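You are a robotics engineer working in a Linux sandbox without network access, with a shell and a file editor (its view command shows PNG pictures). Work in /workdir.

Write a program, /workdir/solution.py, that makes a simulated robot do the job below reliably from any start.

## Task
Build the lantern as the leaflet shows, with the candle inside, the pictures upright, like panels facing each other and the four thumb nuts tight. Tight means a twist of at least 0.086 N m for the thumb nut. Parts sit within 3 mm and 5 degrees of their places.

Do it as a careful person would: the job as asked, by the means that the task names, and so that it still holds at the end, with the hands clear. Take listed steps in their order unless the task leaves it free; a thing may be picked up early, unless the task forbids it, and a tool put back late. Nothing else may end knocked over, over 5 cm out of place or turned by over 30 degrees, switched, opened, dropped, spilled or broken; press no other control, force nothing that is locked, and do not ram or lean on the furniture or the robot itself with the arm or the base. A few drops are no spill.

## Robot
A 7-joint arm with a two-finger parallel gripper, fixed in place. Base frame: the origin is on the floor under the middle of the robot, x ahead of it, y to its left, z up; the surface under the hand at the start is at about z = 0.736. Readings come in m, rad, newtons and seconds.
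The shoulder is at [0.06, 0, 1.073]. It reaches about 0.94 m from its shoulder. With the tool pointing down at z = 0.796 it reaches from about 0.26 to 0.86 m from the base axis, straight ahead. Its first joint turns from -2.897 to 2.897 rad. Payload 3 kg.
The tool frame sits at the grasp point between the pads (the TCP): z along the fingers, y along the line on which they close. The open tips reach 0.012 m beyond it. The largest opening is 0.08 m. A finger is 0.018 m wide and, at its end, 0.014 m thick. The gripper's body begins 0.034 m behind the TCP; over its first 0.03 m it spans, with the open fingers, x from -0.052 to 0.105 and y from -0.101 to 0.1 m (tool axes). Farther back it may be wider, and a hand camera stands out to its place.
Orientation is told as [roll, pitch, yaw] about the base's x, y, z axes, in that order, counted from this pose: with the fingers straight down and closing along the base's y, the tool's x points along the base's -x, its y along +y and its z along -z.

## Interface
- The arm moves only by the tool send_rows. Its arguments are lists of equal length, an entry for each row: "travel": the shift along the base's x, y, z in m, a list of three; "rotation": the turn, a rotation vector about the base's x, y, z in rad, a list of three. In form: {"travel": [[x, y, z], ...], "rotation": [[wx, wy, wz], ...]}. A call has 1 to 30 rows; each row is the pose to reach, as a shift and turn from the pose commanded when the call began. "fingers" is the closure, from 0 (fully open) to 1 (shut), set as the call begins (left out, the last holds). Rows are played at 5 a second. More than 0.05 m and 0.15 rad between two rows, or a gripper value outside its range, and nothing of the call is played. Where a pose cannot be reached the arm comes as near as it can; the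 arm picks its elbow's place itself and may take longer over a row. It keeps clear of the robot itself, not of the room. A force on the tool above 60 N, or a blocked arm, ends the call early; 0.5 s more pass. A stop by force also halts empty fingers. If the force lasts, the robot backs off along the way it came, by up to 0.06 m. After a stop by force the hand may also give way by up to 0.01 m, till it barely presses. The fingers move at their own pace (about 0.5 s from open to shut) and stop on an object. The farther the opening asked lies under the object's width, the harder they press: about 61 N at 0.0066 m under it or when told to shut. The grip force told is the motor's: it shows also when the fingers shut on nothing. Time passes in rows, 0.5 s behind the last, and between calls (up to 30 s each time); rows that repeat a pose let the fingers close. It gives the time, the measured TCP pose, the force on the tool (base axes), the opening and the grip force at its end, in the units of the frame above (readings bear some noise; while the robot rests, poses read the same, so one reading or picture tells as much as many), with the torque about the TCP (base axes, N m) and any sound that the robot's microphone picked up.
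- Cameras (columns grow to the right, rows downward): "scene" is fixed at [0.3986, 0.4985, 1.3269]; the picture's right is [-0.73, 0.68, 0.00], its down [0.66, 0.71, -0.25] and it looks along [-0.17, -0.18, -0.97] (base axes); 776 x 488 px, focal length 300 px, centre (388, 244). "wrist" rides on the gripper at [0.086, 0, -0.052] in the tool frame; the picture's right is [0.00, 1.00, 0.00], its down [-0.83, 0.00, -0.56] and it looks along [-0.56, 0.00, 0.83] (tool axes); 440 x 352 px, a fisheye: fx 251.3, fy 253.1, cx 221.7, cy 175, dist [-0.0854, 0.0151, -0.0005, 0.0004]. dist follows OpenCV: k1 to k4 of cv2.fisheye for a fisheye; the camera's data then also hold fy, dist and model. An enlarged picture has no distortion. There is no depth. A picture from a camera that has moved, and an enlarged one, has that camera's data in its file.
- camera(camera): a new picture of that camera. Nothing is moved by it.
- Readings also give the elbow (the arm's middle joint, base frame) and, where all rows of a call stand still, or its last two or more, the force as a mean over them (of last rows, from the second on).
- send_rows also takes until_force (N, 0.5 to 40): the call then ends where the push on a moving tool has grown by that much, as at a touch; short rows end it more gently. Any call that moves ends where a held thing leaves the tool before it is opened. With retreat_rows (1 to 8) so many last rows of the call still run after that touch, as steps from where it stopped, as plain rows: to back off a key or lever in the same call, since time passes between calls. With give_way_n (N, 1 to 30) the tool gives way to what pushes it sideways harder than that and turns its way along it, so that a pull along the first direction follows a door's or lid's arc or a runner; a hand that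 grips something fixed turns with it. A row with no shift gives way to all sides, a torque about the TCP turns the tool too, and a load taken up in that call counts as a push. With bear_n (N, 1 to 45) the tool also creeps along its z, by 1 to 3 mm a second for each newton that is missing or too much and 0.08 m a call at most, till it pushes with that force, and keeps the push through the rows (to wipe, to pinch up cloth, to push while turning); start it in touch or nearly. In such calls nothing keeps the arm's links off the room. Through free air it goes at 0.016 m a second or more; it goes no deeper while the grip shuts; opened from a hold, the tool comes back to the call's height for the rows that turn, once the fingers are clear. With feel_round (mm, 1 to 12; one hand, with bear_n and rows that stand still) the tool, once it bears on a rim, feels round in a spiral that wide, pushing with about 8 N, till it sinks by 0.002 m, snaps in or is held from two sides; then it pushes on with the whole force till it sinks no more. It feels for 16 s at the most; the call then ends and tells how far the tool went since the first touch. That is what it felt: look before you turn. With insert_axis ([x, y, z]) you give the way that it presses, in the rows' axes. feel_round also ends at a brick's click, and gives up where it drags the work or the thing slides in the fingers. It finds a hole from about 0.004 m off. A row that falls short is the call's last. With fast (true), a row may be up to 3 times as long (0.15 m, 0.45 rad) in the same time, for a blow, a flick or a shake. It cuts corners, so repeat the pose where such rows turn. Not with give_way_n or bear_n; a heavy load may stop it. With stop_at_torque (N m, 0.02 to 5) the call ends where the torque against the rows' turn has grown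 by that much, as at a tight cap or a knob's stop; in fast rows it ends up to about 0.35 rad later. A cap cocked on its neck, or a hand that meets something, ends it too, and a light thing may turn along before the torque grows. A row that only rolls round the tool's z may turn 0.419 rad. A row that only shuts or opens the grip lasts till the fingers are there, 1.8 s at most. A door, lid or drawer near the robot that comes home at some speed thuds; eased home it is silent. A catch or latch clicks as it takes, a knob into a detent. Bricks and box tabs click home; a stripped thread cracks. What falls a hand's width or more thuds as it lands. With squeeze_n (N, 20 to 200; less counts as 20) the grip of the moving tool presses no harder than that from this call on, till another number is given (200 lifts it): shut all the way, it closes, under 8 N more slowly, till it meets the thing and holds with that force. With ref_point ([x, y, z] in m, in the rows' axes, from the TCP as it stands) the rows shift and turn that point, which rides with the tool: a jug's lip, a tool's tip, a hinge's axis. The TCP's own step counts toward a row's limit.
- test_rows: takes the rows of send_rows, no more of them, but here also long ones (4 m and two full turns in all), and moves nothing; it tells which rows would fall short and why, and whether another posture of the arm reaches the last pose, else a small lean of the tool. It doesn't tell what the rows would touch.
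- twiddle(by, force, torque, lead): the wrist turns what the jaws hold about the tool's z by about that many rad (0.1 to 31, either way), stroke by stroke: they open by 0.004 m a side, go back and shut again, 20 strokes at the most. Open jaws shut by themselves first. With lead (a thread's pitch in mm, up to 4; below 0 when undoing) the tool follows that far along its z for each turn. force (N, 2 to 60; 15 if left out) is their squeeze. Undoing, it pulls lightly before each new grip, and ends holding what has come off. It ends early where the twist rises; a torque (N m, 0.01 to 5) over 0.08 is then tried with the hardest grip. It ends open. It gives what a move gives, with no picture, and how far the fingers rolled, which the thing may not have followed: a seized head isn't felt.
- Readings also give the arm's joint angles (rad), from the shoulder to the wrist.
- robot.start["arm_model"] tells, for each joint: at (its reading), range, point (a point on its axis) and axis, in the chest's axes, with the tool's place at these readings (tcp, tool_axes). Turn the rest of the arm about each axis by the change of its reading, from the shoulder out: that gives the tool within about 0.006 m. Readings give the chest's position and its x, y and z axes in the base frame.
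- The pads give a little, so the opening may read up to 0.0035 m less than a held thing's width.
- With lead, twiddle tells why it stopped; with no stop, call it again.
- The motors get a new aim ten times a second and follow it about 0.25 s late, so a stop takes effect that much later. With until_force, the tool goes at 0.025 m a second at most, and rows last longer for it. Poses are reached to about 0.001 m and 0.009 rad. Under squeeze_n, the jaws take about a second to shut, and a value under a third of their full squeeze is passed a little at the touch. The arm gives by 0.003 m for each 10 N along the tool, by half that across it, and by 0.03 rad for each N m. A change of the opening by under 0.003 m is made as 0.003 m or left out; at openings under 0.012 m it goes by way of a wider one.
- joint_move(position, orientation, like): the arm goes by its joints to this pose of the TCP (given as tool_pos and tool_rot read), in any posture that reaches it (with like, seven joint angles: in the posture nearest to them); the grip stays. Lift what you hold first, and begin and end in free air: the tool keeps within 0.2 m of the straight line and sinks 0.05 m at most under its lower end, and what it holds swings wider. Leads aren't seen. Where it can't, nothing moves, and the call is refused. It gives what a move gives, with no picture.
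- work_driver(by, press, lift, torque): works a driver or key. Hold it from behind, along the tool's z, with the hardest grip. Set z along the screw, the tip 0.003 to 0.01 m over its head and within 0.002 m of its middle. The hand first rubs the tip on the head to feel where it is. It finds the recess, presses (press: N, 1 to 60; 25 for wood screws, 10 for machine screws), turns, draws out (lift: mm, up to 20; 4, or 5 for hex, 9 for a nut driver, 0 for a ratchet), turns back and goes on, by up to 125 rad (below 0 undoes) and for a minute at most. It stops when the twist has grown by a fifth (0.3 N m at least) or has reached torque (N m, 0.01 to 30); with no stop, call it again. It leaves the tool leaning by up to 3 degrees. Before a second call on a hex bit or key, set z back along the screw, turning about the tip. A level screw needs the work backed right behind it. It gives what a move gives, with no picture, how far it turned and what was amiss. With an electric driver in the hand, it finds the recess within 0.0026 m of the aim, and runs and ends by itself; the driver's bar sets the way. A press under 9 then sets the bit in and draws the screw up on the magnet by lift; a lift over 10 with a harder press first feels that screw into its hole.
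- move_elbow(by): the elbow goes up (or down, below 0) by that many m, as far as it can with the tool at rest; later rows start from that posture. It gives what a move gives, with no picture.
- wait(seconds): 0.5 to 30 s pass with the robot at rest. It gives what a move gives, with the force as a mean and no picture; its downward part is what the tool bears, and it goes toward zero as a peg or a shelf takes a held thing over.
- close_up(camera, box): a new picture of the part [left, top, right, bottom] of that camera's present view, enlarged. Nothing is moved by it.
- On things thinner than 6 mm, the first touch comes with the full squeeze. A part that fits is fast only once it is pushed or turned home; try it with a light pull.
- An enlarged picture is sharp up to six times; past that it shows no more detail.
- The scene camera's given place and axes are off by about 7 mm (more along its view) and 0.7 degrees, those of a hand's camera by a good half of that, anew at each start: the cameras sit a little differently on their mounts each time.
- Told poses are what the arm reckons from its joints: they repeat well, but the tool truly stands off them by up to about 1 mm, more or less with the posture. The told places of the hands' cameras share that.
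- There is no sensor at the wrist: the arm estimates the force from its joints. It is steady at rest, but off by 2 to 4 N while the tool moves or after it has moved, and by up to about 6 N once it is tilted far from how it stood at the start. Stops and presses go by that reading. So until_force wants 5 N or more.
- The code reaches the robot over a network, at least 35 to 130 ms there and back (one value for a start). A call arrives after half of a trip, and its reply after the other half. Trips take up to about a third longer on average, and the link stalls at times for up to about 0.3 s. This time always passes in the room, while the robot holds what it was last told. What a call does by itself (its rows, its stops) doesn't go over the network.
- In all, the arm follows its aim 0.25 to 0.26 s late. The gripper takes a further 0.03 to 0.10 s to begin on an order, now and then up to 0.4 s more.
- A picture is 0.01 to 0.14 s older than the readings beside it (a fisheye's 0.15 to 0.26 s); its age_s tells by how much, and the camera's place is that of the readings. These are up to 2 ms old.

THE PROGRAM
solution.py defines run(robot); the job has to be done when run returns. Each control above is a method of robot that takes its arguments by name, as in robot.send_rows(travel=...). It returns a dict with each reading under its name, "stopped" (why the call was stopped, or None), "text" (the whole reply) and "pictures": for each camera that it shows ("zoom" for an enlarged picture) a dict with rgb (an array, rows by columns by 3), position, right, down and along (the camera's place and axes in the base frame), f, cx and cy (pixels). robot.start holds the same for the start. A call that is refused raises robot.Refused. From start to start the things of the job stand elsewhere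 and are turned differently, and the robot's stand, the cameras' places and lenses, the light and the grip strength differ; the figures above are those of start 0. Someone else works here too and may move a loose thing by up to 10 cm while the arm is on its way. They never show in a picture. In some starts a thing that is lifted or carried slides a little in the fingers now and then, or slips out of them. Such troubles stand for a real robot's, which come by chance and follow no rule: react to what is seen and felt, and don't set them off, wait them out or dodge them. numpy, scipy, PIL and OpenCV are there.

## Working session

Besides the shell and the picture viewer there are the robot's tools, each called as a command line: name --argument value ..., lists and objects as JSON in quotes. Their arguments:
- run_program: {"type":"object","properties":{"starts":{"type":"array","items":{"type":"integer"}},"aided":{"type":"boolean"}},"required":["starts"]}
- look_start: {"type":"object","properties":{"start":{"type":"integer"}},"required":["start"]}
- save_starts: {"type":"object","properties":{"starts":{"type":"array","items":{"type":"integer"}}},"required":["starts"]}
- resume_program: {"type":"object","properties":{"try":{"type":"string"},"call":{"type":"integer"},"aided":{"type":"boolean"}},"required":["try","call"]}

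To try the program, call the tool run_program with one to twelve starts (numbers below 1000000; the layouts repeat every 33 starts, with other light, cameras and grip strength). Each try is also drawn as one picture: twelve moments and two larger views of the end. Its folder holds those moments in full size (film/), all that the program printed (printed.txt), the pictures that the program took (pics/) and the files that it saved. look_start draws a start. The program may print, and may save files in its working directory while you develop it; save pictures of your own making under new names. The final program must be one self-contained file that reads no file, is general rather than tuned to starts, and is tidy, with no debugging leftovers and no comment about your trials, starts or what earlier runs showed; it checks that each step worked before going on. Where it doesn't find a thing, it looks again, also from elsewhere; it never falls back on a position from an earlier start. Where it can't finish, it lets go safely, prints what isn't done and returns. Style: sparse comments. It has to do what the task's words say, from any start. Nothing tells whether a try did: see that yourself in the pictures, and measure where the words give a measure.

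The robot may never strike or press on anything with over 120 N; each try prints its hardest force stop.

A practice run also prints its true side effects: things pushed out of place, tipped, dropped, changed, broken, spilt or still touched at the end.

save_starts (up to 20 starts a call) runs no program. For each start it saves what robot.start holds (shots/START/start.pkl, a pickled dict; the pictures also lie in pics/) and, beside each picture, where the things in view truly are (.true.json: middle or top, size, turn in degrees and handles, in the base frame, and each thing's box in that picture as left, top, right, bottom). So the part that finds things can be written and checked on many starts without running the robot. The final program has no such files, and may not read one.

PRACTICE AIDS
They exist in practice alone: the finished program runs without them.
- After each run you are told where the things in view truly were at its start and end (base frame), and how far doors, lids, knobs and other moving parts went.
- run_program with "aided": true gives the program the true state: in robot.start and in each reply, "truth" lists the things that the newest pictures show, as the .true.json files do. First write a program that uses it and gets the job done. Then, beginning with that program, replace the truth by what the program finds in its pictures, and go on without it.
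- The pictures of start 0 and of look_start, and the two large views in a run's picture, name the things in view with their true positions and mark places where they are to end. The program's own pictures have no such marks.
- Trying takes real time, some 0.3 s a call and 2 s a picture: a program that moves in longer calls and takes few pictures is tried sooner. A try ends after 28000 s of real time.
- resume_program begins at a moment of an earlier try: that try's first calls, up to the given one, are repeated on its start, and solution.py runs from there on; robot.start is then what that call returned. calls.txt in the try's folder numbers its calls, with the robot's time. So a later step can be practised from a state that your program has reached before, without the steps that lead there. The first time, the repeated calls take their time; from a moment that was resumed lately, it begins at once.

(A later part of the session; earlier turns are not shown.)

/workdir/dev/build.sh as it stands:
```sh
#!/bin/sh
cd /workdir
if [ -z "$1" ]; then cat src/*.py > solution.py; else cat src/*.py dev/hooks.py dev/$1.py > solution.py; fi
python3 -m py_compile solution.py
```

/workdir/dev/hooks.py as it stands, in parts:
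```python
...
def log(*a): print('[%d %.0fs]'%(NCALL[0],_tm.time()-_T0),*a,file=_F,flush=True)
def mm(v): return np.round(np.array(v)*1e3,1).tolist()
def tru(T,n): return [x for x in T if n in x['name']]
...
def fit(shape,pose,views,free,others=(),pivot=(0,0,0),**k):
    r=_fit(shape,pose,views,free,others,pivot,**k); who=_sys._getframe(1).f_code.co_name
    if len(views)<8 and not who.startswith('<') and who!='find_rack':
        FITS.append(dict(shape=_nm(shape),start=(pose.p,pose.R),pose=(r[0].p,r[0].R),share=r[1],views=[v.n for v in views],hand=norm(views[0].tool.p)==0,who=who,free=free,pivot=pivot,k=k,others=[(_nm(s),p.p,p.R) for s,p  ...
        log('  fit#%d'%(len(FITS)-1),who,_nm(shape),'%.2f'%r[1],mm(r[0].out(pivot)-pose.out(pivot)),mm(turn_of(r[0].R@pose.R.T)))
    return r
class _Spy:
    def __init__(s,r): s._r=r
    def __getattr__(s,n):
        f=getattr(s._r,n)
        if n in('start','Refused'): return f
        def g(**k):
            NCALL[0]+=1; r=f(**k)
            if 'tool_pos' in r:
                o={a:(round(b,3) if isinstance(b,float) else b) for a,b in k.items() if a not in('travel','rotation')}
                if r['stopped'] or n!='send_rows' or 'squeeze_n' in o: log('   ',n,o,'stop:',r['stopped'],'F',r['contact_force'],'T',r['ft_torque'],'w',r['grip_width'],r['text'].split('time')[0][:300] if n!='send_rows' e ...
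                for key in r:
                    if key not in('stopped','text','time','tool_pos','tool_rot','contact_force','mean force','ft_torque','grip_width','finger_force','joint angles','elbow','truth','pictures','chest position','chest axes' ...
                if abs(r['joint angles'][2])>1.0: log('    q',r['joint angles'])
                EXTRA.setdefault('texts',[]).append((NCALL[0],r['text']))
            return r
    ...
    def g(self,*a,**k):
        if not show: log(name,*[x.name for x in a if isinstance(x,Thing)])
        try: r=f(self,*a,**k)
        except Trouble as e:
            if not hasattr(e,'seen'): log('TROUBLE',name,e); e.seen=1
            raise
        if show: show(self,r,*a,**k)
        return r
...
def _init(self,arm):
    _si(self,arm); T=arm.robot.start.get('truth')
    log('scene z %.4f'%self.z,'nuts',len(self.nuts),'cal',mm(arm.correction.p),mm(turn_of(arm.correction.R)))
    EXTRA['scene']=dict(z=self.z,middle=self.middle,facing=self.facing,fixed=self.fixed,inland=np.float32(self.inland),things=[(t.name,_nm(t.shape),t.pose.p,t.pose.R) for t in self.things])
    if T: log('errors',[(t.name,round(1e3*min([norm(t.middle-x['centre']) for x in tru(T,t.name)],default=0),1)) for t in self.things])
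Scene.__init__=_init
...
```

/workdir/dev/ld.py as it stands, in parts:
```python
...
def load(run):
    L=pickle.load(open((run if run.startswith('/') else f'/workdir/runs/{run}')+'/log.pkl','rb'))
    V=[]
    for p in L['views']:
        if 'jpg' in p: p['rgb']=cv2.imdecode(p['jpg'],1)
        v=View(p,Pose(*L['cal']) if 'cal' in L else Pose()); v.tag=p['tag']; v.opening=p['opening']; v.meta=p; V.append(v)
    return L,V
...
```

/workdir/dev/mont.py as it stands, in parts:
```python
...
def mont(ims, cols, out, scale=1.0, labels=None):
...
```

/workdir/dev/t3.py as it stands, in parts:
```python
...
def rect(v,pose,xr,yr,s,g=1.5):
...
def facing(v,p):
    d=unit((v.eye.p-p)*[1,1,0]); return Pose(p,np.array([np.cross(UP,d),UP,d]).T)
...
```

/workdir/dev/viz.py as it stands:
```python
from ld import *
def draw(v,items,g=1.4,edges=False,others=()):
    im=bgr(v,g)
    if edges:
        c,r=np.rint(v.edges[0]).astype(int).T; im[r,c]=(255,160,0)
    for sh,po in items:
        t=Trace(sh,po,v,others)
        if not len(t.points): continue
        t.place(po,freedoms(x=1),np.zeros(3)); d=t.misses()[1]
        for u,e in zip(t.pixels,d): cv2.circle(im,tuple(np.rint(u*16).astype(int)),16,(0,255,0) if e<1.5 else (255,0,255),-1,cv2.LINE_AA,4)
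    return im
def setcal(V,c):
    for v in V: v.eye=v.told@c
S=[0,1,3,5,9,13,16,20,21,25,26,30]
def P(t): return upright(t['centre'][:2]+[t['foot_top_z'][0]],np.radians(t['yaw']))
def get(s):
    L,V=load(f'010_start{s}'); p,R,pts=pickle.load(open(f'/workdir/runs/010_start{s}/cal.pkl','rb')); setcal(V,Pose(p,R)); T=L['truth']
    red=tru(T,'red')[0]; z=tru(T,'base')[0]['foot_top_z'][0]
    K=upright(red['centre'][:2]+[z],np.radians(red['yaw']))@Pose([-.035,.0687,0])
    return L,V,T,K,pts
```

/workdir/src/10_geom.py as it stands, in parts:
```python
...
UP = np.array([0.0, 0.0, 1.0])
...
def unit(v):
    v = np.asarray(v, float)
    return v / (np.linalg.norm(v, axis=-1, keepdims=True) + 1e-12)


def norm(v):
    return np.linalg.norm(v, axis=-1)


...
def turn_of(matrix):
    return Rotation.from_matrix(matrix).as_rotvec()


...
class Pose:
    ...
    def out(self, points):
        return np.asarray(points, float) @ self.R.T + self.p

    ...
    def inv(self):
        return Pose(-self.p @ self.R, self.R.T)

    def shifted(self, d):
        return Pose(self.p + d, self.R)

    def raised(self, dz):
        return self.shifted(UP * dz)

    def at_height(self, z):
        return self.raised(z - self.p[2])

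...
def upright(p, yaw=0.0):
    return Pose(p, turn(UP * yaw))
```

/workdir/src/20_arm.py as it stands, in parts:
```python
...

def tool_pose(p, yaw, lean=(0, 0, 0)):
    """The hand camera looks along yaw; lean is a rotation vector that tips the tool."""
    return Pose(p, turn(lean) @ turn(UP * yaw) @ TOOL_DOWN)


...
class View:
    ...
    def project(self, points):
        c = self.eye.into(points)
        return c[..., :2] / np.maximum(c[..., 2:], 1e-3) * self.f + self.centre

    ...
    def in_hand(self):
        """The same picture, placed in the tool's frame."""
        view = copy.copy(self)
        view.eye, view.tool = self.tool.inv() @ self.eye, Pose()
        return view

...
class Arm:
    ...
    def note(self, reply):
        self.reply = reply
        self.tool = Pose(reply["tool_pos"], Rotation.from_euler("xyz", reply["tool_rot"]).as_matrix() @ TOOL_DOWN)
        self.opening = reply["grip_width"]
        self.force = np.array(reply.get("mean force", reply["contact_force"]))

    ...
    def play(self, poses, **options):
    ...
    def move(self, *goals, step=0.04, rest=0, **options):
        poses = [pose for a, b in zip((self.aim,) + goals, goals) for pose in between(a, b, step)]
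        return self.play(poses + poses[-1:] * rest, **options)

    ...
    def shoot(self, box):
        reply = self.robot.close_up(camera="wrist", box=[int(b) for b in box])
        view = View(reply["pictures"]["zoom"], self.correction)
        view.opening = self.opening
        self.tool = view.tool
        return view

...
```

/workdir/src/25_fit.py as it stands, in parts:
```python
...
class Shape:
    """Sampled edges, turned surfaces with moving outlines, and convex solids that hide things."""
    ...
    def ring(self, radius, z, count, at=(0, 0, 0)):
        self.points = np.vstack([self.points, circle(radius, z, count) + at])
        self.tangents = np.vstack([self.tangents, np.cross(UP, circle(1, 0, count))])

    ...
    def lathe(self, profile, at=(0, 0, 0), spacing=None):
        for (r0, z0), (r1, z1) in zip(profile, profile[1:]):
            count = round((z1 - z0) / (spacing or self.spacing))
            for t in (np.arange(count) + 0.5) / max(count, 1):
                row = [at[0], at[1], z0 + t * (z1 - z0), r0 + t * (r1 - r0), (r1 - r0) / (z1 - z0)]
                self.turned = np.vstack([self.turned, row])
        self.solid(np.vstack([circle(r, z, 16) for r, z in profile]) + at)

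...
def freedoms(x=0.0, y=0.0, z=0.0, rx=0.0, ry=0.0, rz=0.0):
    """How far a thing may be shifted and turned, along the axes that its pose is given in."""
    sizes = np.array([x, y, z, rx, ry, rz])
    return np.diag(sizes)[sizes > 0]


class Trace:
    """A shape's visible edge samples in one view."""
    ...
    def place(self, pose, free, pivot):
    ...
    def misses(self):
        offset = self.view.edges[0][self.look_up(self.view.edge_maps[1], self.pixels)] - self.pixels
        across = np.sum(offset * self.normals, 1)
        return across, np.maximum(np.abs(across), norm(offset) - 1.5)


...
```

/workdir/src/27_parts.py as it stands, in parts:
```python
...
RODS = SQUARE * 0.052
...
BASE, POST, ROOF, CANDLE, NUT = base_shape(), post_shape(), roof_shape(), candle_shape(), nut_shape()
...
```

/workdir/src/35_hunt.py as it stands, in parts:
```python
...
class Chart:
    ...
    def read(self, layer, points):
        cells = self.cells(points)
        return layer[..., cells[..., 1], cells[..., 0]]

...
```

run_program --starts '[18]' --aided true

```text
start 18: the program ran to its end; ended at 81 s after 70 calls; force stops 0; side effects: none; picture: runs/015_start18/film.png
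truly, at the start (base frame, m): lantern base middle [0.449, 0.49, 0.817], turned -24.0 degrees; battery candle middle [0.461, 0.306, 0.769], turned -153.0 degrees; lantern roof middle [0.203, 0.493, 0.759], turned -37.0 degrees; grooved post middle [0.222, 0.636, 0.807], turned -40.0 degrees; red lantern panel middle [0.3, 0.569, 0.804], turned -40.0 degrees; grooved post middle [0.251, 0.67, 0.807], turned -40.0 degrees; cream lantern panel middle [0.329, 0.603, 0.804], turned -40.0 degrees; grooved post middle [0.279, 0.705, 0.807], turned -40.0 degrees; red lantern panel middle [0.357, 0.638, 0.804], turned -40.0 degrees; grooved post middle [0.308, 0.74, 0.807], turned -40.0 degrees; cream lantern panel middle [0.386, 0.673, 0.804], turned -40.0 degrees; thumb nut middle [0.296, 0.353, 0.745], turned 9.0 degrees; thumb nut middle [0.563, 0.435, 0.745], turned 27.0 degrees; thumb nut middle [0.417, 0.367, 0.745], turned -126.0 degrees; thumb nut middle [0.368, 0.294, 0.745], turned 25.0 degrees; clay teapot middle [0.045, 0.565, 0.759], turned -35.0 degrees
truly, at the end (base frame, m): lantern base middle [0.449, 0.49, 0.817], turned -24.0 degrees; battery candle middle [0.461, 0.306, 0.769], turned -153.0 degrees; lantern roof middle [0.203, 0.493, 0.759], turned -37.0 degrees; grooved post middle [0.222, 0.636, 0.807], turned -40.0 degrees; red lantern panel middle [0.3, 0.569, 0.804], turned -40.0 degrees; grooved post middle [0.251, 0.67, 0.807], turned -40.0 degrees; cream lantern panel middle [0.329, 0.603, 0.804], turned -40.0 degrees; grooved post middle [0.279, 0.705, 0.807], turned -40.0 degrees; red lantern panel middle [0.357, 0.638, 0.804], turned -40.0 degrees; grooved post middle [0.308, 0.74, 0.807], turned -40.0 degrees; cream lantern panel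 middle [0.386, 0.673, 0.804], turned -40.0 degrees; thumb nut middle [0.296, 0.353, 0.745], turned 9.0 degrees; thumb nut middle [0.563, 0.435, 0.745], turned 27.0 degrees; thumb nut middle [0.417, 0.367, 0.745], turned -126.0 degrees; thumb nut middle [0.368, 0.294, 0.745], turned 25.0 degrees; parts rack middle [0.317, 0.644, 0.753], turned -40.0 degrees
```

```bash
cd /workdir && cut -d']' -f2- runs/015_start18/log.txt | tr -d ','
```

```text
 arrive pic [0.1 0.5 -0.1] [-0.3 6.7 1.4] tip [-0.6 0.5 -0.1] seen [-0.6 0.5 -0.1]
 jump pic [-0.2 -0.0 0.7] [4.2 4.5 -2.2] tip [-0.8 0.5 0.7] seen [-0.7 0.7 0.6]
 jump pic [-0.8 -0.1 0.3] [6.5 5.0 -2.2] tip [-1.4 0.7 0.3] seen [-1.1 0.7 0.2]
 jump pic [-0.5 -0.3 0.3] [-1.0 7.5 0.6] tip [-1.4 -0.4 0.3] seen [-1.3 -0.3 0.5]
 jump pic [-0.5 -0.2 0.0] [1.6 5.6 -1.2] tip [-1.1 0.0 0.0] seen [-0.9 0.2 0.2]
 jump pic [-0.1 -0.1 0.3] [5.3 7.3 0.0] tip [-1.0 0.5 0.3] seen [-0.8 0.8 0.5]
   down5 pic [-0.3 0.1 0.3] [0.0 0.3 -0.2] tip [-0.4 0.1 0.3] seen [-0.1 0.3 0.2]
   down15 pic [-0.4 0.1 0.2] [-0.3 0.4 -0.0] tip [-0.4 0.1 0.2] seen [-0.1 0.4 0.4]
   down60 pic [0.1 0.5 0.1] [-0.2 0.2 -0.2] tip [0.0 0.5 0.1] seen [0.0 0.7 0.1]
 slow pic [-0.4 0.3 0.3] [1.6 5.0 -0.1] tip [-1.0 0.5 0.3] seen [-1.1 0.6 0.4]
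 slow pic [0.4 -0.1 -0.4] [0.4 9.0 0.1] tip [-0.7 -0.1 -0.4] seen [-0.7 -0.0 -0.2]
 slow pic [-0.2 0.1 0.2] [-0.0 4.8 1.9] tip [-0.8 0.1 0.2] seen [-0.8 -0.1 0.3]
 slow pic [-0.1 0.2 -0.2] [0.7 -1.8 3.1] tip [0.2 0.3 -0.2] seen [0.2 0.4 -0.1]
 slow pic [-0.2 0.2 -0.2] [3.7 1.2 -2.1] tip [-0.3 0.6 -0.2] seen [0.0 0.8 -0.0]
   down5 pic [-0.0 0.3 -0.0] [3.7 0.8 -2.1] tip [-0.1 0.7 -0.0] seen [-0.1 0.7 0.2]
   down15 pic [-0.3 0.2 -0.0] [3.5 1.1 -2.2] tip [-0.4 0.6 -0.0] seen [-0.1 0.8 -0.0]
   down60 pic [-0.2 0.2 0.3] [3.5 1.0 -2.3] tip [-0.4 0.6 0.3] seen [-0.4 1.0 0.2]
 ring pic [0.2 -0.3 0.1] [2.7 3.2 -0.6] tip [-0.2 0.0 0.1] seen [-0.3 0.3 0.2]
 ring pic [-0.3 -0.1 0.0] [0.5 3.6 -1.0] tip [-0.7 -0.0 0.0] seen [-0.7 0.1 -0.0]
 ring pic [-0.3 -0.3 -0.3] [1.3 5.3 1.7] tip [-1.0 -0.1 -0.3] seen [-0.7 -0.0 -0.1]
 ring pic [-0.3 -0.0 -0.4] [-3.3 0.1 -2.5] tip [-0.4 -0.4 -0.4] seen [-0.3 -0.2 -0.2]
 ring pic [-0.3 -0.1 -0.1] [-1.8 4.4 2.4] tip [-0.8 -0.3 -0.1] seen [-0.8 0.0 0.1]
   down5 pic [-0.4 0.0 0.4] [-1.6 4.5 2.0] tip [-0.9 -0.2 0.4] seen [-0.7 0.1 0.4]
   down15 pic [-0.5 -0.0 0.2] [-1.8 4.5 2.1] tip [-1.0 -0.2 0.2] seen [-0.9 0.1 0.2]
   down60 pic [-0.5 0.3 -0.1] [-2.2 4.4 2.0] tip [-1.0 0.0 -0.1] seen [-0.9 0.2 0.2]
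 big pic [-0.2 0.1 0.4] [-4.2 4.0 0.3] tip [-0.7 -0.4 0.4] seen [-0.6 -0.2 0.6]
 big pic [-0.5 -0.4 0.2] [-0.1 5.9 0.1] tip [-1.2 -0.4 0.2] seen [-0.9 -0.2 0.5]
 big pic [-0.6 -0.1 0.2] [2.8 5.9 0.4] tip [-1.3 0.2 0.2] seen [-1.2 0.4 0.4]
 big pic [-0.9 -0.2 0.0] [2.4 7.4 0.5] tip [-1.8 0.1 0.0] seen [-1.4 0.2 0.2]
 big pic [-0.3 -0.3 -0.2] [3.4 0.9 1.0] tip [-0.4 0.1 -0.2] seen [-0.1 0.2 0.2]
   down5 pic [-0.2 -0.3 -0.2] [3.2 0.6 1.3] tip [-0.2 0.1 -0.2] seen [-0.2 0.2 -0.2]
   down15 pic [-0.4 -0.4 -0.2] [3.5 0.6 0.9] tip [-0.5 -0.0 -0.2] seen [-0.3 0.1 0.1]
   down60 pic [-0.8 0.1 0.1] [0.5 2.9 -1.1] tip [-1.2 0.1 0.1] seen [-1.0 0.5 0.1]
```

```bash
cd /workdir
cat > dev/e3.py <<'EOF'
def main(robot):
    a=Arm(robot); tip=[0,0,.117]; g=a.aim
    def rep(s):
        a.shoot([180,120,260,200])
        log(s,'pic',mm(a.tool.p-g.p),mm(turn_of(a.tool.R@g.R.T)),'tip',mm(a.tool.out(tip)-g.out(tip)),a.force,a.reply['time'],a.reply['text'].split('1.0]]')[-1])
    rep('start')
    a.play([a.aim]*2,bear_n=8,feel_round=2); rep('feel'); a.aim=a.tool
    a.play([a.aim]*3); rep('rest')
    a.move(a.aim.at_height(g.p[2]+.014),step=.01,rest=3); rep('up')
    a.move(a.aim.shifted([.002,0,0]),rest=3); rep('side')
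    a.play([a.aim]*2,bear_n=8,feel_round=3); rep('feel'); a.aim=a.tool
    a.play([a.aim]*3); rep('rest')
    a.move(a.aim.at_height(g.p[2]+.03),step=.01,rest=3); rep('up')
    r=a.reply
    for d in (0,.25,.5,.75,1):
        a.note(robot.joint_move(position=(np.array(r['tool_pos'])+[d*1e-3,0,0]).tolist(),orientation=r['tool_rot'])); rep('jm%.2f'%d)
EOF
dev/build.sh e3
```

```text
(no output)
```

resume_program --try "012_start18" --call 137

```text
start 18: the program ran to its end; ended at 222 s after 0 calls; force stops 0; side effects: lantern post is still touched; picture: runs/016_start18/film.png
truly, at the start (base frame, m): lantern base middle [0.449, 0.49, 0.817], turned -24.0 degrees; battery candle middle [0.461, 0.306, 0.769], turned -153.0 degrees; lantern roof middle [0.203, 0.493, 0.759], turned -37.0 degrees; grooved post middle [0.222, 0.636, 0.807], turned -40.0 degrees; red lantern panel middle [0.3, 0.569, 0.804], turned -40.0 degrees; grooved post middle [0.251, 0.67, 0.807], turned -40.0 degrees; cream lantern panel middle [0.329, 0.603, 0.804], turned -40.0 degrees; grooved post middle [0.279, 0.705, 0.807], turned -40.0 degrees; red lantern panel middle [0.357, 0.638, 0.804], turned -40.0 degrees; grooved post middle [0.308, 0.74, 0.807], turned -40.0 degrees; cream lantern panel middle [0.386, 0.673, 0.804], turned -40.0 degrees; thumb nut middle [0.296, 0.353, 0.745], turned 9.0 degrees; thumb nut middle [0.563, 0.435, 0.745], turned 27.0 degrees; thumb nut middle [0.417, 0.367, 0.745], turned -126.0 degrees; thumb nut middle [0.368, 0.294, 0.745], turned 25.0 degrees; clay teapot middle [0.045, 0.565, 0.759], turned -35.0 degrees
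truly, at the end (base frame, m): lantern base middle [0.449, 0.49, 0.817], turned -24.0 degrees; battery candle middle [0.448, 0.491, 0.789], turned -18.0 degrees; lantern roof middle [0.203, 0.493, 0.759], turned -37.0 degrees; grooved post middle [0.517, 0.517, 0.819], turned 66.0 degrees; red lantern panel middle [0.3, 0.569, 0.804], turned -40.0 degrees; grooved post middle [0.422, 0.56, 0.951], turned 66.0 degrees; grooved post middle [0.279, 0.705, 0.807], turned -40.0 degrees; red lantern panel middle [0.357, 0.638, 0.804], turned -40.0 degrees; grooved post middle [0.308, 0.74, 0.807], turned -40.0 degrees; cream lantern panel middle [0.386, 0.673, 0.804], turned -40.0 degrees; thumb nut middle [0.296, 0.353, 0.745], turned 9.0 degrees; thumb nut middle [0.563, 0.435, 0.745], turned 27.0 degrees; thumb nut middle [0.417, 0.367, 0.745], turned -126.0 degrees; thumb nut middle [0.368, 0.294, 0.745], turned 25.0 degrees; leaflet middle [0.583, 0.717, 0.869], turned -34.0 degrees; parts rack middle [0.317, 0.644, 0.753], turned -40.0 degrees
EXC KeyError('wrist')
```

```bash
cd /workdir && cut -d']' -f2- runs/016*/log.txt | tr -d ',' | grep -v -e KEY -e joint_move
```

```text
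 Traceback (most recent call last):
  File "solution.py" line 1204 in run
    try: main(_Spy(robot))
         ~~~~^^^^^^^^^^^^^
  File "solution.py" line 1208 in main
; g=a.aim
  File "solution.py" line 251 in __init__
["wrist"]
                ~~~~~~~~~~~~~~~~~~~~~~~^^^^^^^^^
KeyError: 'wrist'
```

```bash
cd /workdir && python3 - <<'EOF'
s=open('dev/hooks.py').read()
s=s.replace('''    def __init__(s,r): s._r=r
''','''    def __init__(s,r):
        s._r=r; s.start=dict(r.start)
        if 'wrist' not in s.start.get('pictures',{}): s.start['pictures']={'wrist':_pk.load(open('/workdir/shots/0/start.pkl','rb'))['pictures']['wrist']}
''').replace("and not key.startswith('joints allow')","and not key.startswith(('joints allow','stopped'))").replace("'stop:',r['stopped']","'stop:',(r['stopped'] or '')[:(50 if 'until_force' in k else 250)]").replace("r['text'].split('time')[0][:300] if n!='send_rows' else ''","r['text'].split(']]')[-1][:400] if not r['stopped'] else ''").replace("or 'squeeze_n' in o:","or 'squeeze_n' in o or 'bear_n' in o:")
s=s.replace("round(1e3*min([norm(t.middle-x['centre']) for x in tru(T,t.name)],default=0),1)) for t","round(float(1e3*min([norm(t.middle-x['centre']) for x in tru(T,t.name)],default=0)),1))[1] for t")
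open('dev/hooks.py','w').write(s)
EOF
dev/build.sh e3
```

```text
(no output)
```

resume_program --try "012_start18" --call 137

```text
start 18: the program ran to its end; ended at 251 s after 25 calls; force stops 0; side effects: lantern post is still touched; picture: runs/017_start18/film.png
truly, at the start (base frame, m): lantern base middle [0.449, 0.49, 0.817], turned -24.0 degrees; battery candle middle [0.461, 0.306, 0.769], turned -153.0 degrees; lantern roof middle [0.203, 0.493, 0.759], turned -37.0 degrees; grooved post middle [0.222, 0.636, 0.807], turned -40.0 degrees; red lantern panel middle [0.3, 0.569, 0.804], turned -40.0 degrees; grooved post middle [0.251, 0.67, 0.807], turned -40.0 degrees; cream lantern panel middle [0.329, 0.603, 0.804], turned -40.0 degrees; grooved post middle [0.279, 0.705, 0.807], turned -40.0 degrees; red lantern panel middle [0.357, 0.638, 0.804], turned -40.0 degrees; grooved post middle [0.308, 0.74, 0.807], turned -40.0 degrees; cream lantern panel middle [0.386, 0.673, 0.804], turned -40.0 degrees; thumb nut middle [0.296, 0.353, 0.745], turned 9.0 degrees; thumb nut middle [0.563, 0.435, 0.745], turned 27.0 degrees; thumb nut middle [0.417, 0.367, 0.745], turned -126.0 degrees; thumb nut middle [0.368, 0.294, 0.745], turned 25.0 degrees; clay teapot middle [0.045, 0.565, 0.759], turned -35.0 degrees
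truly, at the end (base frame, m): lantern base middle [0.449, 0.491, 0.817], turned -24.0 degrees; battery candle middle [0.448, 0.491, 0.789], turned -18.0 degrees; lantern roof middle [0.203, 0.493, 0.759], turned -37.0 degrees; grooved post middle [0.517, 0.517, 0.819], turned 66.0 degrees; red lantern panel middle [0.3, 0.569, 0.804], turned -40.0 degrees; grooved post middle [0.423, 0.56, 0.981], turned 66.0 degrees; cream lantern panel middle [0.329, 0.603, 0.804], turned -40.0 degrees; grooved post middle [0.279, 0.705, 0.807], turned -40.0 degrees; red lantern panel middle [0.357, 0.638, 0.804], turned -40.0 degrees; grooved post middle [0.308, 0.74, 0.807], turned -40.0 degrees; cream lantern panel middle [0.386, 0.673, 0.804], turned -40.0 degrees; thumb nut middle [0.296, 0.353, 0.745], turned 9.0 degrees; thumb nut middle [0.563, 0.435, 0.745], turned 27.0 degrees; thumb nut middle [0.417, 0.367, 0.745], turned -126.0 degrees; thumb nut middle [0.368, 0.294, 0.745], turned 25.0 degrees; leaflet middle [0.583, 0.717, 0.869], turned -34.0 degrees
```

```bash
cd /workdir && cut -d']' -f2- runs/017*/log.txt | tr -d ',' | grep -v -e KEY -e joint_move -e send_rows
```

```text
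 start pic [-0.3 0.1 0.2] [1.2 2.4 -1.0] tip [-0.6 0.3 0.2] [-1.   1.3  0.6] 221.7 
stopped in row 3: the force on the tool changed by as much as was asked; the commanded pose now lies on the row's line as far along as the tool got
 feel pic [0.4 -1.1 -79.9] [7.4 5.3 -0.7] tip [-0.3 -0.2 -79.9] [-1.03 -0.04  1.43] 232.1 
 rest pic [0.4 -1.1 -79.9] [7.3 5.3 -0.8] tip [-0.3 -0.2 -79.9] [-0.43  0.45  0.17] 233.3 
 up pic [-0.0 -1.0 13.5] [3.0 -1.5 -0.5] tip [0.2 -0.7 13.5] [-1.19  0.19 -1.8 ] 237.4 
 side pic [1.7 -0.7 13.4] [3.0 -1.4 -0.8] tip [1.9 -0.3 13.4] [-0.91 -0.17 -2.66] 238.8 
 feel pic [0.7 1.5 -0.3] [-9.0 4.0 -0.1] tip [0.2 0.5 -0.2] [-0.98 -0.29  4.7 ] 242.8 
stopped in row 2: it sank and bears again or is held from two sides; the commanded pose is now the measured one
 rest pic [0.8 1.5 -0.3] [-9.1 3.6 -0.4] tip [0.4 0.4 -0.3] [-0.06  0.04  0.44] 244.0 
 up pic [0.1 1.5 30.4] [-9.0 3.6 0.0] tip [-0.3 0.5 30.4] [-1.07 -0.19 -0.53] 246.3 
 jm0.00 pic [0.1 1.5 30.4] [-9.0 3.6 0.0] tip [-0.3 0.5 30.4] [-1.  -0.2 -0.5] 247.2 
 jm0.25 pic [0.2 1.5 30.4] [-9.3 3.7 -0.2] tip [-0.2 0.4 30.4] [-0.6 -0.5 -1.6] 248.1 
 jm0.50 pic [0.2 1.5 30.4] [-9.2 3.8 0.0] tip [-0.2 0.5 30.4] [-0.5  0.  -1.5] 249.0 
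 jm0.75 pic [1.0 1.2 30.2] [-9.2 4.3 -0.4] tip [0.5 0.1 30.2] [ 0.2 -0.3 -1.8] 249.8 
 jm1.00 pic [1.0 1.2 30.3] [-9.0 4.0 -0.4] tip [0.5 0.1 30.3] [ 0.1 -0.5 -1.3] 250.7 
```

```bash
cd /workdir && cat > dev/t9.py <<'EOF'
from t3 import *
L,V=load('012_start18')
# residual structure of the post fits
for k in (3,4,6,8,9,11):
    f=L['fits'][k]; v=V[f['views'][0]]; v=v.in_hand() if f['hand'] else v; p=Pose(*f['pose'])
    t=Trace(POST,p,v,()); t.place(p,freedoms(1e-3,1e-3,1e-3,1e-3,1e-3,1e-3),np.zeros(3)); a,d=t.misses(); ok=d<1.5
    J=list(np.sum(t.flow*t.normals,2))
    def dJ(D): return np.sum((v.project(p.out(t.points+D*1e-5))-t.pixels)*100*t.normals,1)
    X=t.points; A=np.abs(X[:,:2]); sg=np.sign(X[:,:2]); Z=np.zeros((len(X),1))
    J+=[dJ(np.c_[sg*(A>.0099),Z]),dJ(np.c_[sg*(abs(A-.0021)<1e-6),Z]),dJ(np.c_[sg*(abs(A-.0058)<1e-6),Z]),dJ(unit(X*[1,1,0])*(abs(norm(X[:,:2])-.0033)<1e-6)[:,None])]
    J=np.array(J).T; x=np.linalg.lstsq(J[ok],a[ok],rcond=None)[0]
    print(k,f['who'],'f%.0f'%v.f,ok.sum(),x.round(2),a[ok].std().round(2),(a-J@x)[ok].std().round(2),np.sqrt(np.diag(np.linalg.inv(J[ok].T@J[ok])))[[0,2,6]].round(2))
ims=[]
for k in (0,1):
    f=L['fits'][k]; v=V[f['views'][0]]; p=Pose(*f['pose']); p=v.tool@p if f['hand'] else p
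    s=Shape(.002); s.lathe([(0.019, 0), (0.019, 0.044)]); s.ring(.019,0,48)
    p,q=fit(s,upright(p.p),[v],freedoms(.003,.003,.003)); print(q,p.p)
    ims.append(rect(v,facing(v,p.p),(-.04,.04),(-.005,.075),.08/440,1.2))
    for z in (.045,.048): ims.append(rect(v,p.raised(z),(-.024,.024),(-.024,.024),.048/440,1.2))
mont(ims,3,'/workdir/v/a.png')
EOF
cd dev; python3 t9.py
```

```text
3 take f679 112 [ 0.13  5.56 -5.41  0.85 -0.01  0.19  0.55  0.08  0.27  0.23] 0.51 0.35 [0.19 8.41 1.  ]
4 sense_grip f433 115 [ 0.01 -0.08  0.09  0.91 -0.1  -0.81 -0.02 -0.11 -0.07  0.03] 0.39 0.29 [0.12 0.33 0.1 ]
6 sense_grip f441 108 [ 0.   -0.06  0.07  0.71 -0.02 -0.92 -0.01 -0.07 -0.08  0.03] 0.38 0.33 [0.12 0.33 0.1 ]
8 take f680 122 [-0.01  0.39 -0.37  0.25  0.13  0.22 -0.05 -0.09 -0.08  0.04] 0.52 0.23 [0.09 0.96 0.12]
9 sense_grip f434 112 [-0.    0.01  0.    0.07 -0.   -0.89  0.03 -0.06 -0.04  0.03] 0.38 0.34 [0.12 0.32 0.1 ]
11 sense_grip f439 113 [ 0.    0.1  -0.1  -1.13 -0.03 -0.4   0.07 -0.04 -0.03  0.07] 0.38 0.34 [0.12 0.32 0.1 ]
0.9939766849048273 [0.4616 0.306  0.7335]
0.9815642560293859 [0.4464 0.4912 0.7722]
```

View /workdir/v/a.png

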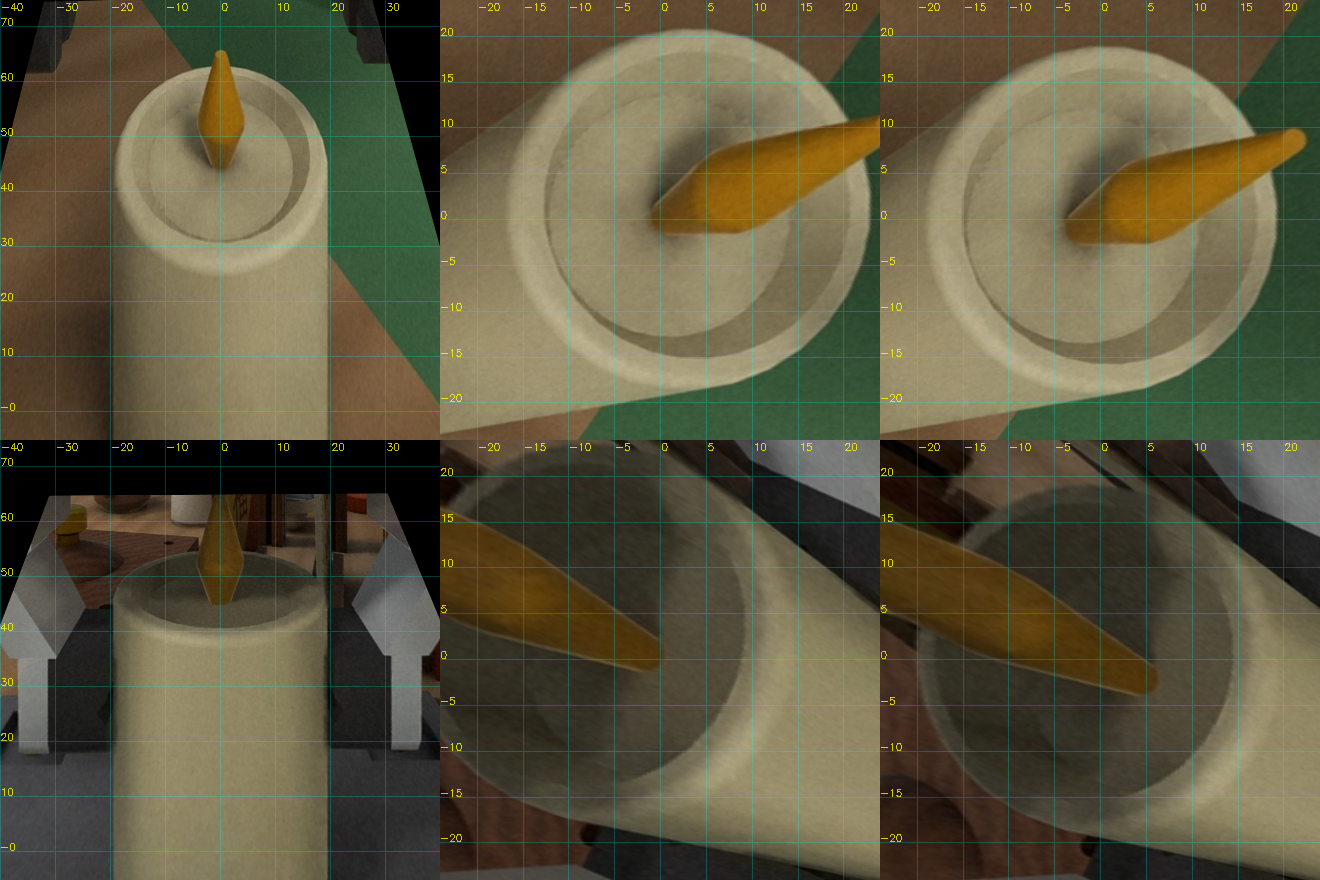

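```bash
cd /workdir && cat > dev/t9.py <<'EOF'
from t3 import *
L,V=load('012_start18')
def solve(vs,p,others,use):
    JJ=[];aa=[]
    for v in vs:
        t=Trace(BASE,p,v,others)
        if not len(t.points): continue
        t.place(p,freedoms(1e-3,1e-3,1e-3,1e-3,1e-3,1e-3),np.zeros(3)); a,d=t.misses(); ok=d<2+t.scale*.0003
        J=list(np.sum(t.flow*t.normals,2))
        def dJ(D): return np.sum((v.project(p.out(t.points+D*1e-5))-t.pixels)*100*t.normals,1)
        X=t.points; A=np.abs(X[:,:2]); sg=np.sign(X[:,:2]); Z=np.zeros((len(X),1)); loc=X[:,:2]-sg*.052; r=norm(loc); m=lambda b:b[:,None]
        J+=[dJ(np.c_[sg*(A>.0699),Z]),dJ(-UP*m(X[:,2]<1e-6)),dJ(unit(X*[1,1,0])*m(norm(X[:,:2])<.021)),dJ(np.c_[np.sign(loc)*(abs(abs(loc)-.0106)<1e-6),Z]*m(r<.016)),
            dJ(np.c_[sg,Z]*m(r<.016)),dJ(np.c_[unit(loc),Z]*m((r<.004)&(X[:,2]<.152))),dJ(np.c_[unit(loc),Z]*m((r<.004)&(X[:,2]>.152)&(X[:,2]<.1619))),dJ(np.c_[unit(loc),Z]*m(X[:,2]>.1619)),dJ(UP*m(X[:,2]>.1619))]
        JJ.append(np.array(J).T[ok]); aa.append(a[ok])
    J=np.vstack(JJ); a=np.concatenate(aa); W=np.eye(J.shape[1])*.01; W[10,10]=1e6
    x=np.linalg.solve(J.T@J+W,J.T@a); print(len(a),x.round(2),a.std().round(2),(a-J@x).std().round(2))
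print('x y z rx ry rz | half height ring socket rodpos rodr studr tipr top')
for k in (2,5,7,10,12,14):
    f=L['fits'][k]; solve([V[n] for n in f['views']],Pose(*f['pose']),[(globals()[s],Pose(p,R)) for s,p,R in f['others']],0)
for s in (0,9,13,25):
    L2,V2,T,K,pts=get(s); p,q=fit(BASE,P(tru(T,'base')[0]),V2[5:-1],freedoms(.003,.003,.003,rz=.02)); solve(V2[5:-1],p,(),0)
ims=[]
for k in (7,12):
    f=L['fits'][k]; v=V[f['views'][1]]; p=Pose(*f['pose']); rod=min(p.out(RODS),key=lambda r:norm(r-v.tool.p))
    ims.append(rect(v,facing(v,rod),(-.012,.012),(.144,.168),.024/440,1.4))
    ims.append(bgr(V[f['views'][1]+1],1.4))
mont(ims,4,'/workdir/v/a.png')
EOF
cd dev; python3 t9.py
```

```text
x y z rx ry rz | half height ring socket rodpos rodr studr tipr top
204 [-0.01  0.05  0.04  0.34  0.55  0.8  -0.04  0.45  0.08  0.06 -0.    0.06  0.    0.    0.  ] 0.6 0.57
305 [ 0.02  0.   -0.04  0.32  0.13 -0.56 -0.1  -0.17  0.09  0.05 -0.    0.07 -0.11 -0.    0.21] 0.56 0.5
332 [ 0.01 -0.07  0.03 -0.31  0.12 -0.01 -0.09 -0.38  0.06  0.05  0.    0.07 -0.02  0.09  0.1 ] 0.64 0.59
308 [ 0.03 -0.09  0.18 -0.42 -0.31 -0.28 -0.22  0.   -0.03  0.05  0.    0.02  0.03  0.   -0.12] 0.52 0.49
323 [-0.    0.05  0.2   0.54 -0.07 -0.02 -0.25  0.    0.01  0.04  0.    0.   -0.01 -0.   -0.05] 0.57 0.53
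309 [-0.02 -0.1   0.11 -0.59  0.02 -0.11 -0.23  0.    0.02  0.04  0.   -0.02 -0.01 -0.01  0.05] 0.59 0.54
3873 [ 0.04 -0.08  0.03 -0.7  -0.1  -0.   -0.11  0.09  0.3   0.12 -0.   -0.22 -0.24  0.24 -0.29] 0.45 0.41
3182 [ 0.02 -0.02  0.18 -0.49 -0.62  0.04 -0.14  0.66  0.24  0.13  0.   -0.14 -0.26  0.22 -0.56] 0.44 0.4
3437 [ 0.01  0.01  0.13  0.    0.15  0.3  -0.22  2.14  0.27  0.16  0.   -0.08 -0.21  0.21 -0.35] 0.51 0.47
4098 [ 0.02 -0.02  0.03 -0.2  -0.32  0.15 -0.14  2.1   0.31  0.14  0.   -0.14 -0.27  0.16 -0.32] 0.47 0.43
```

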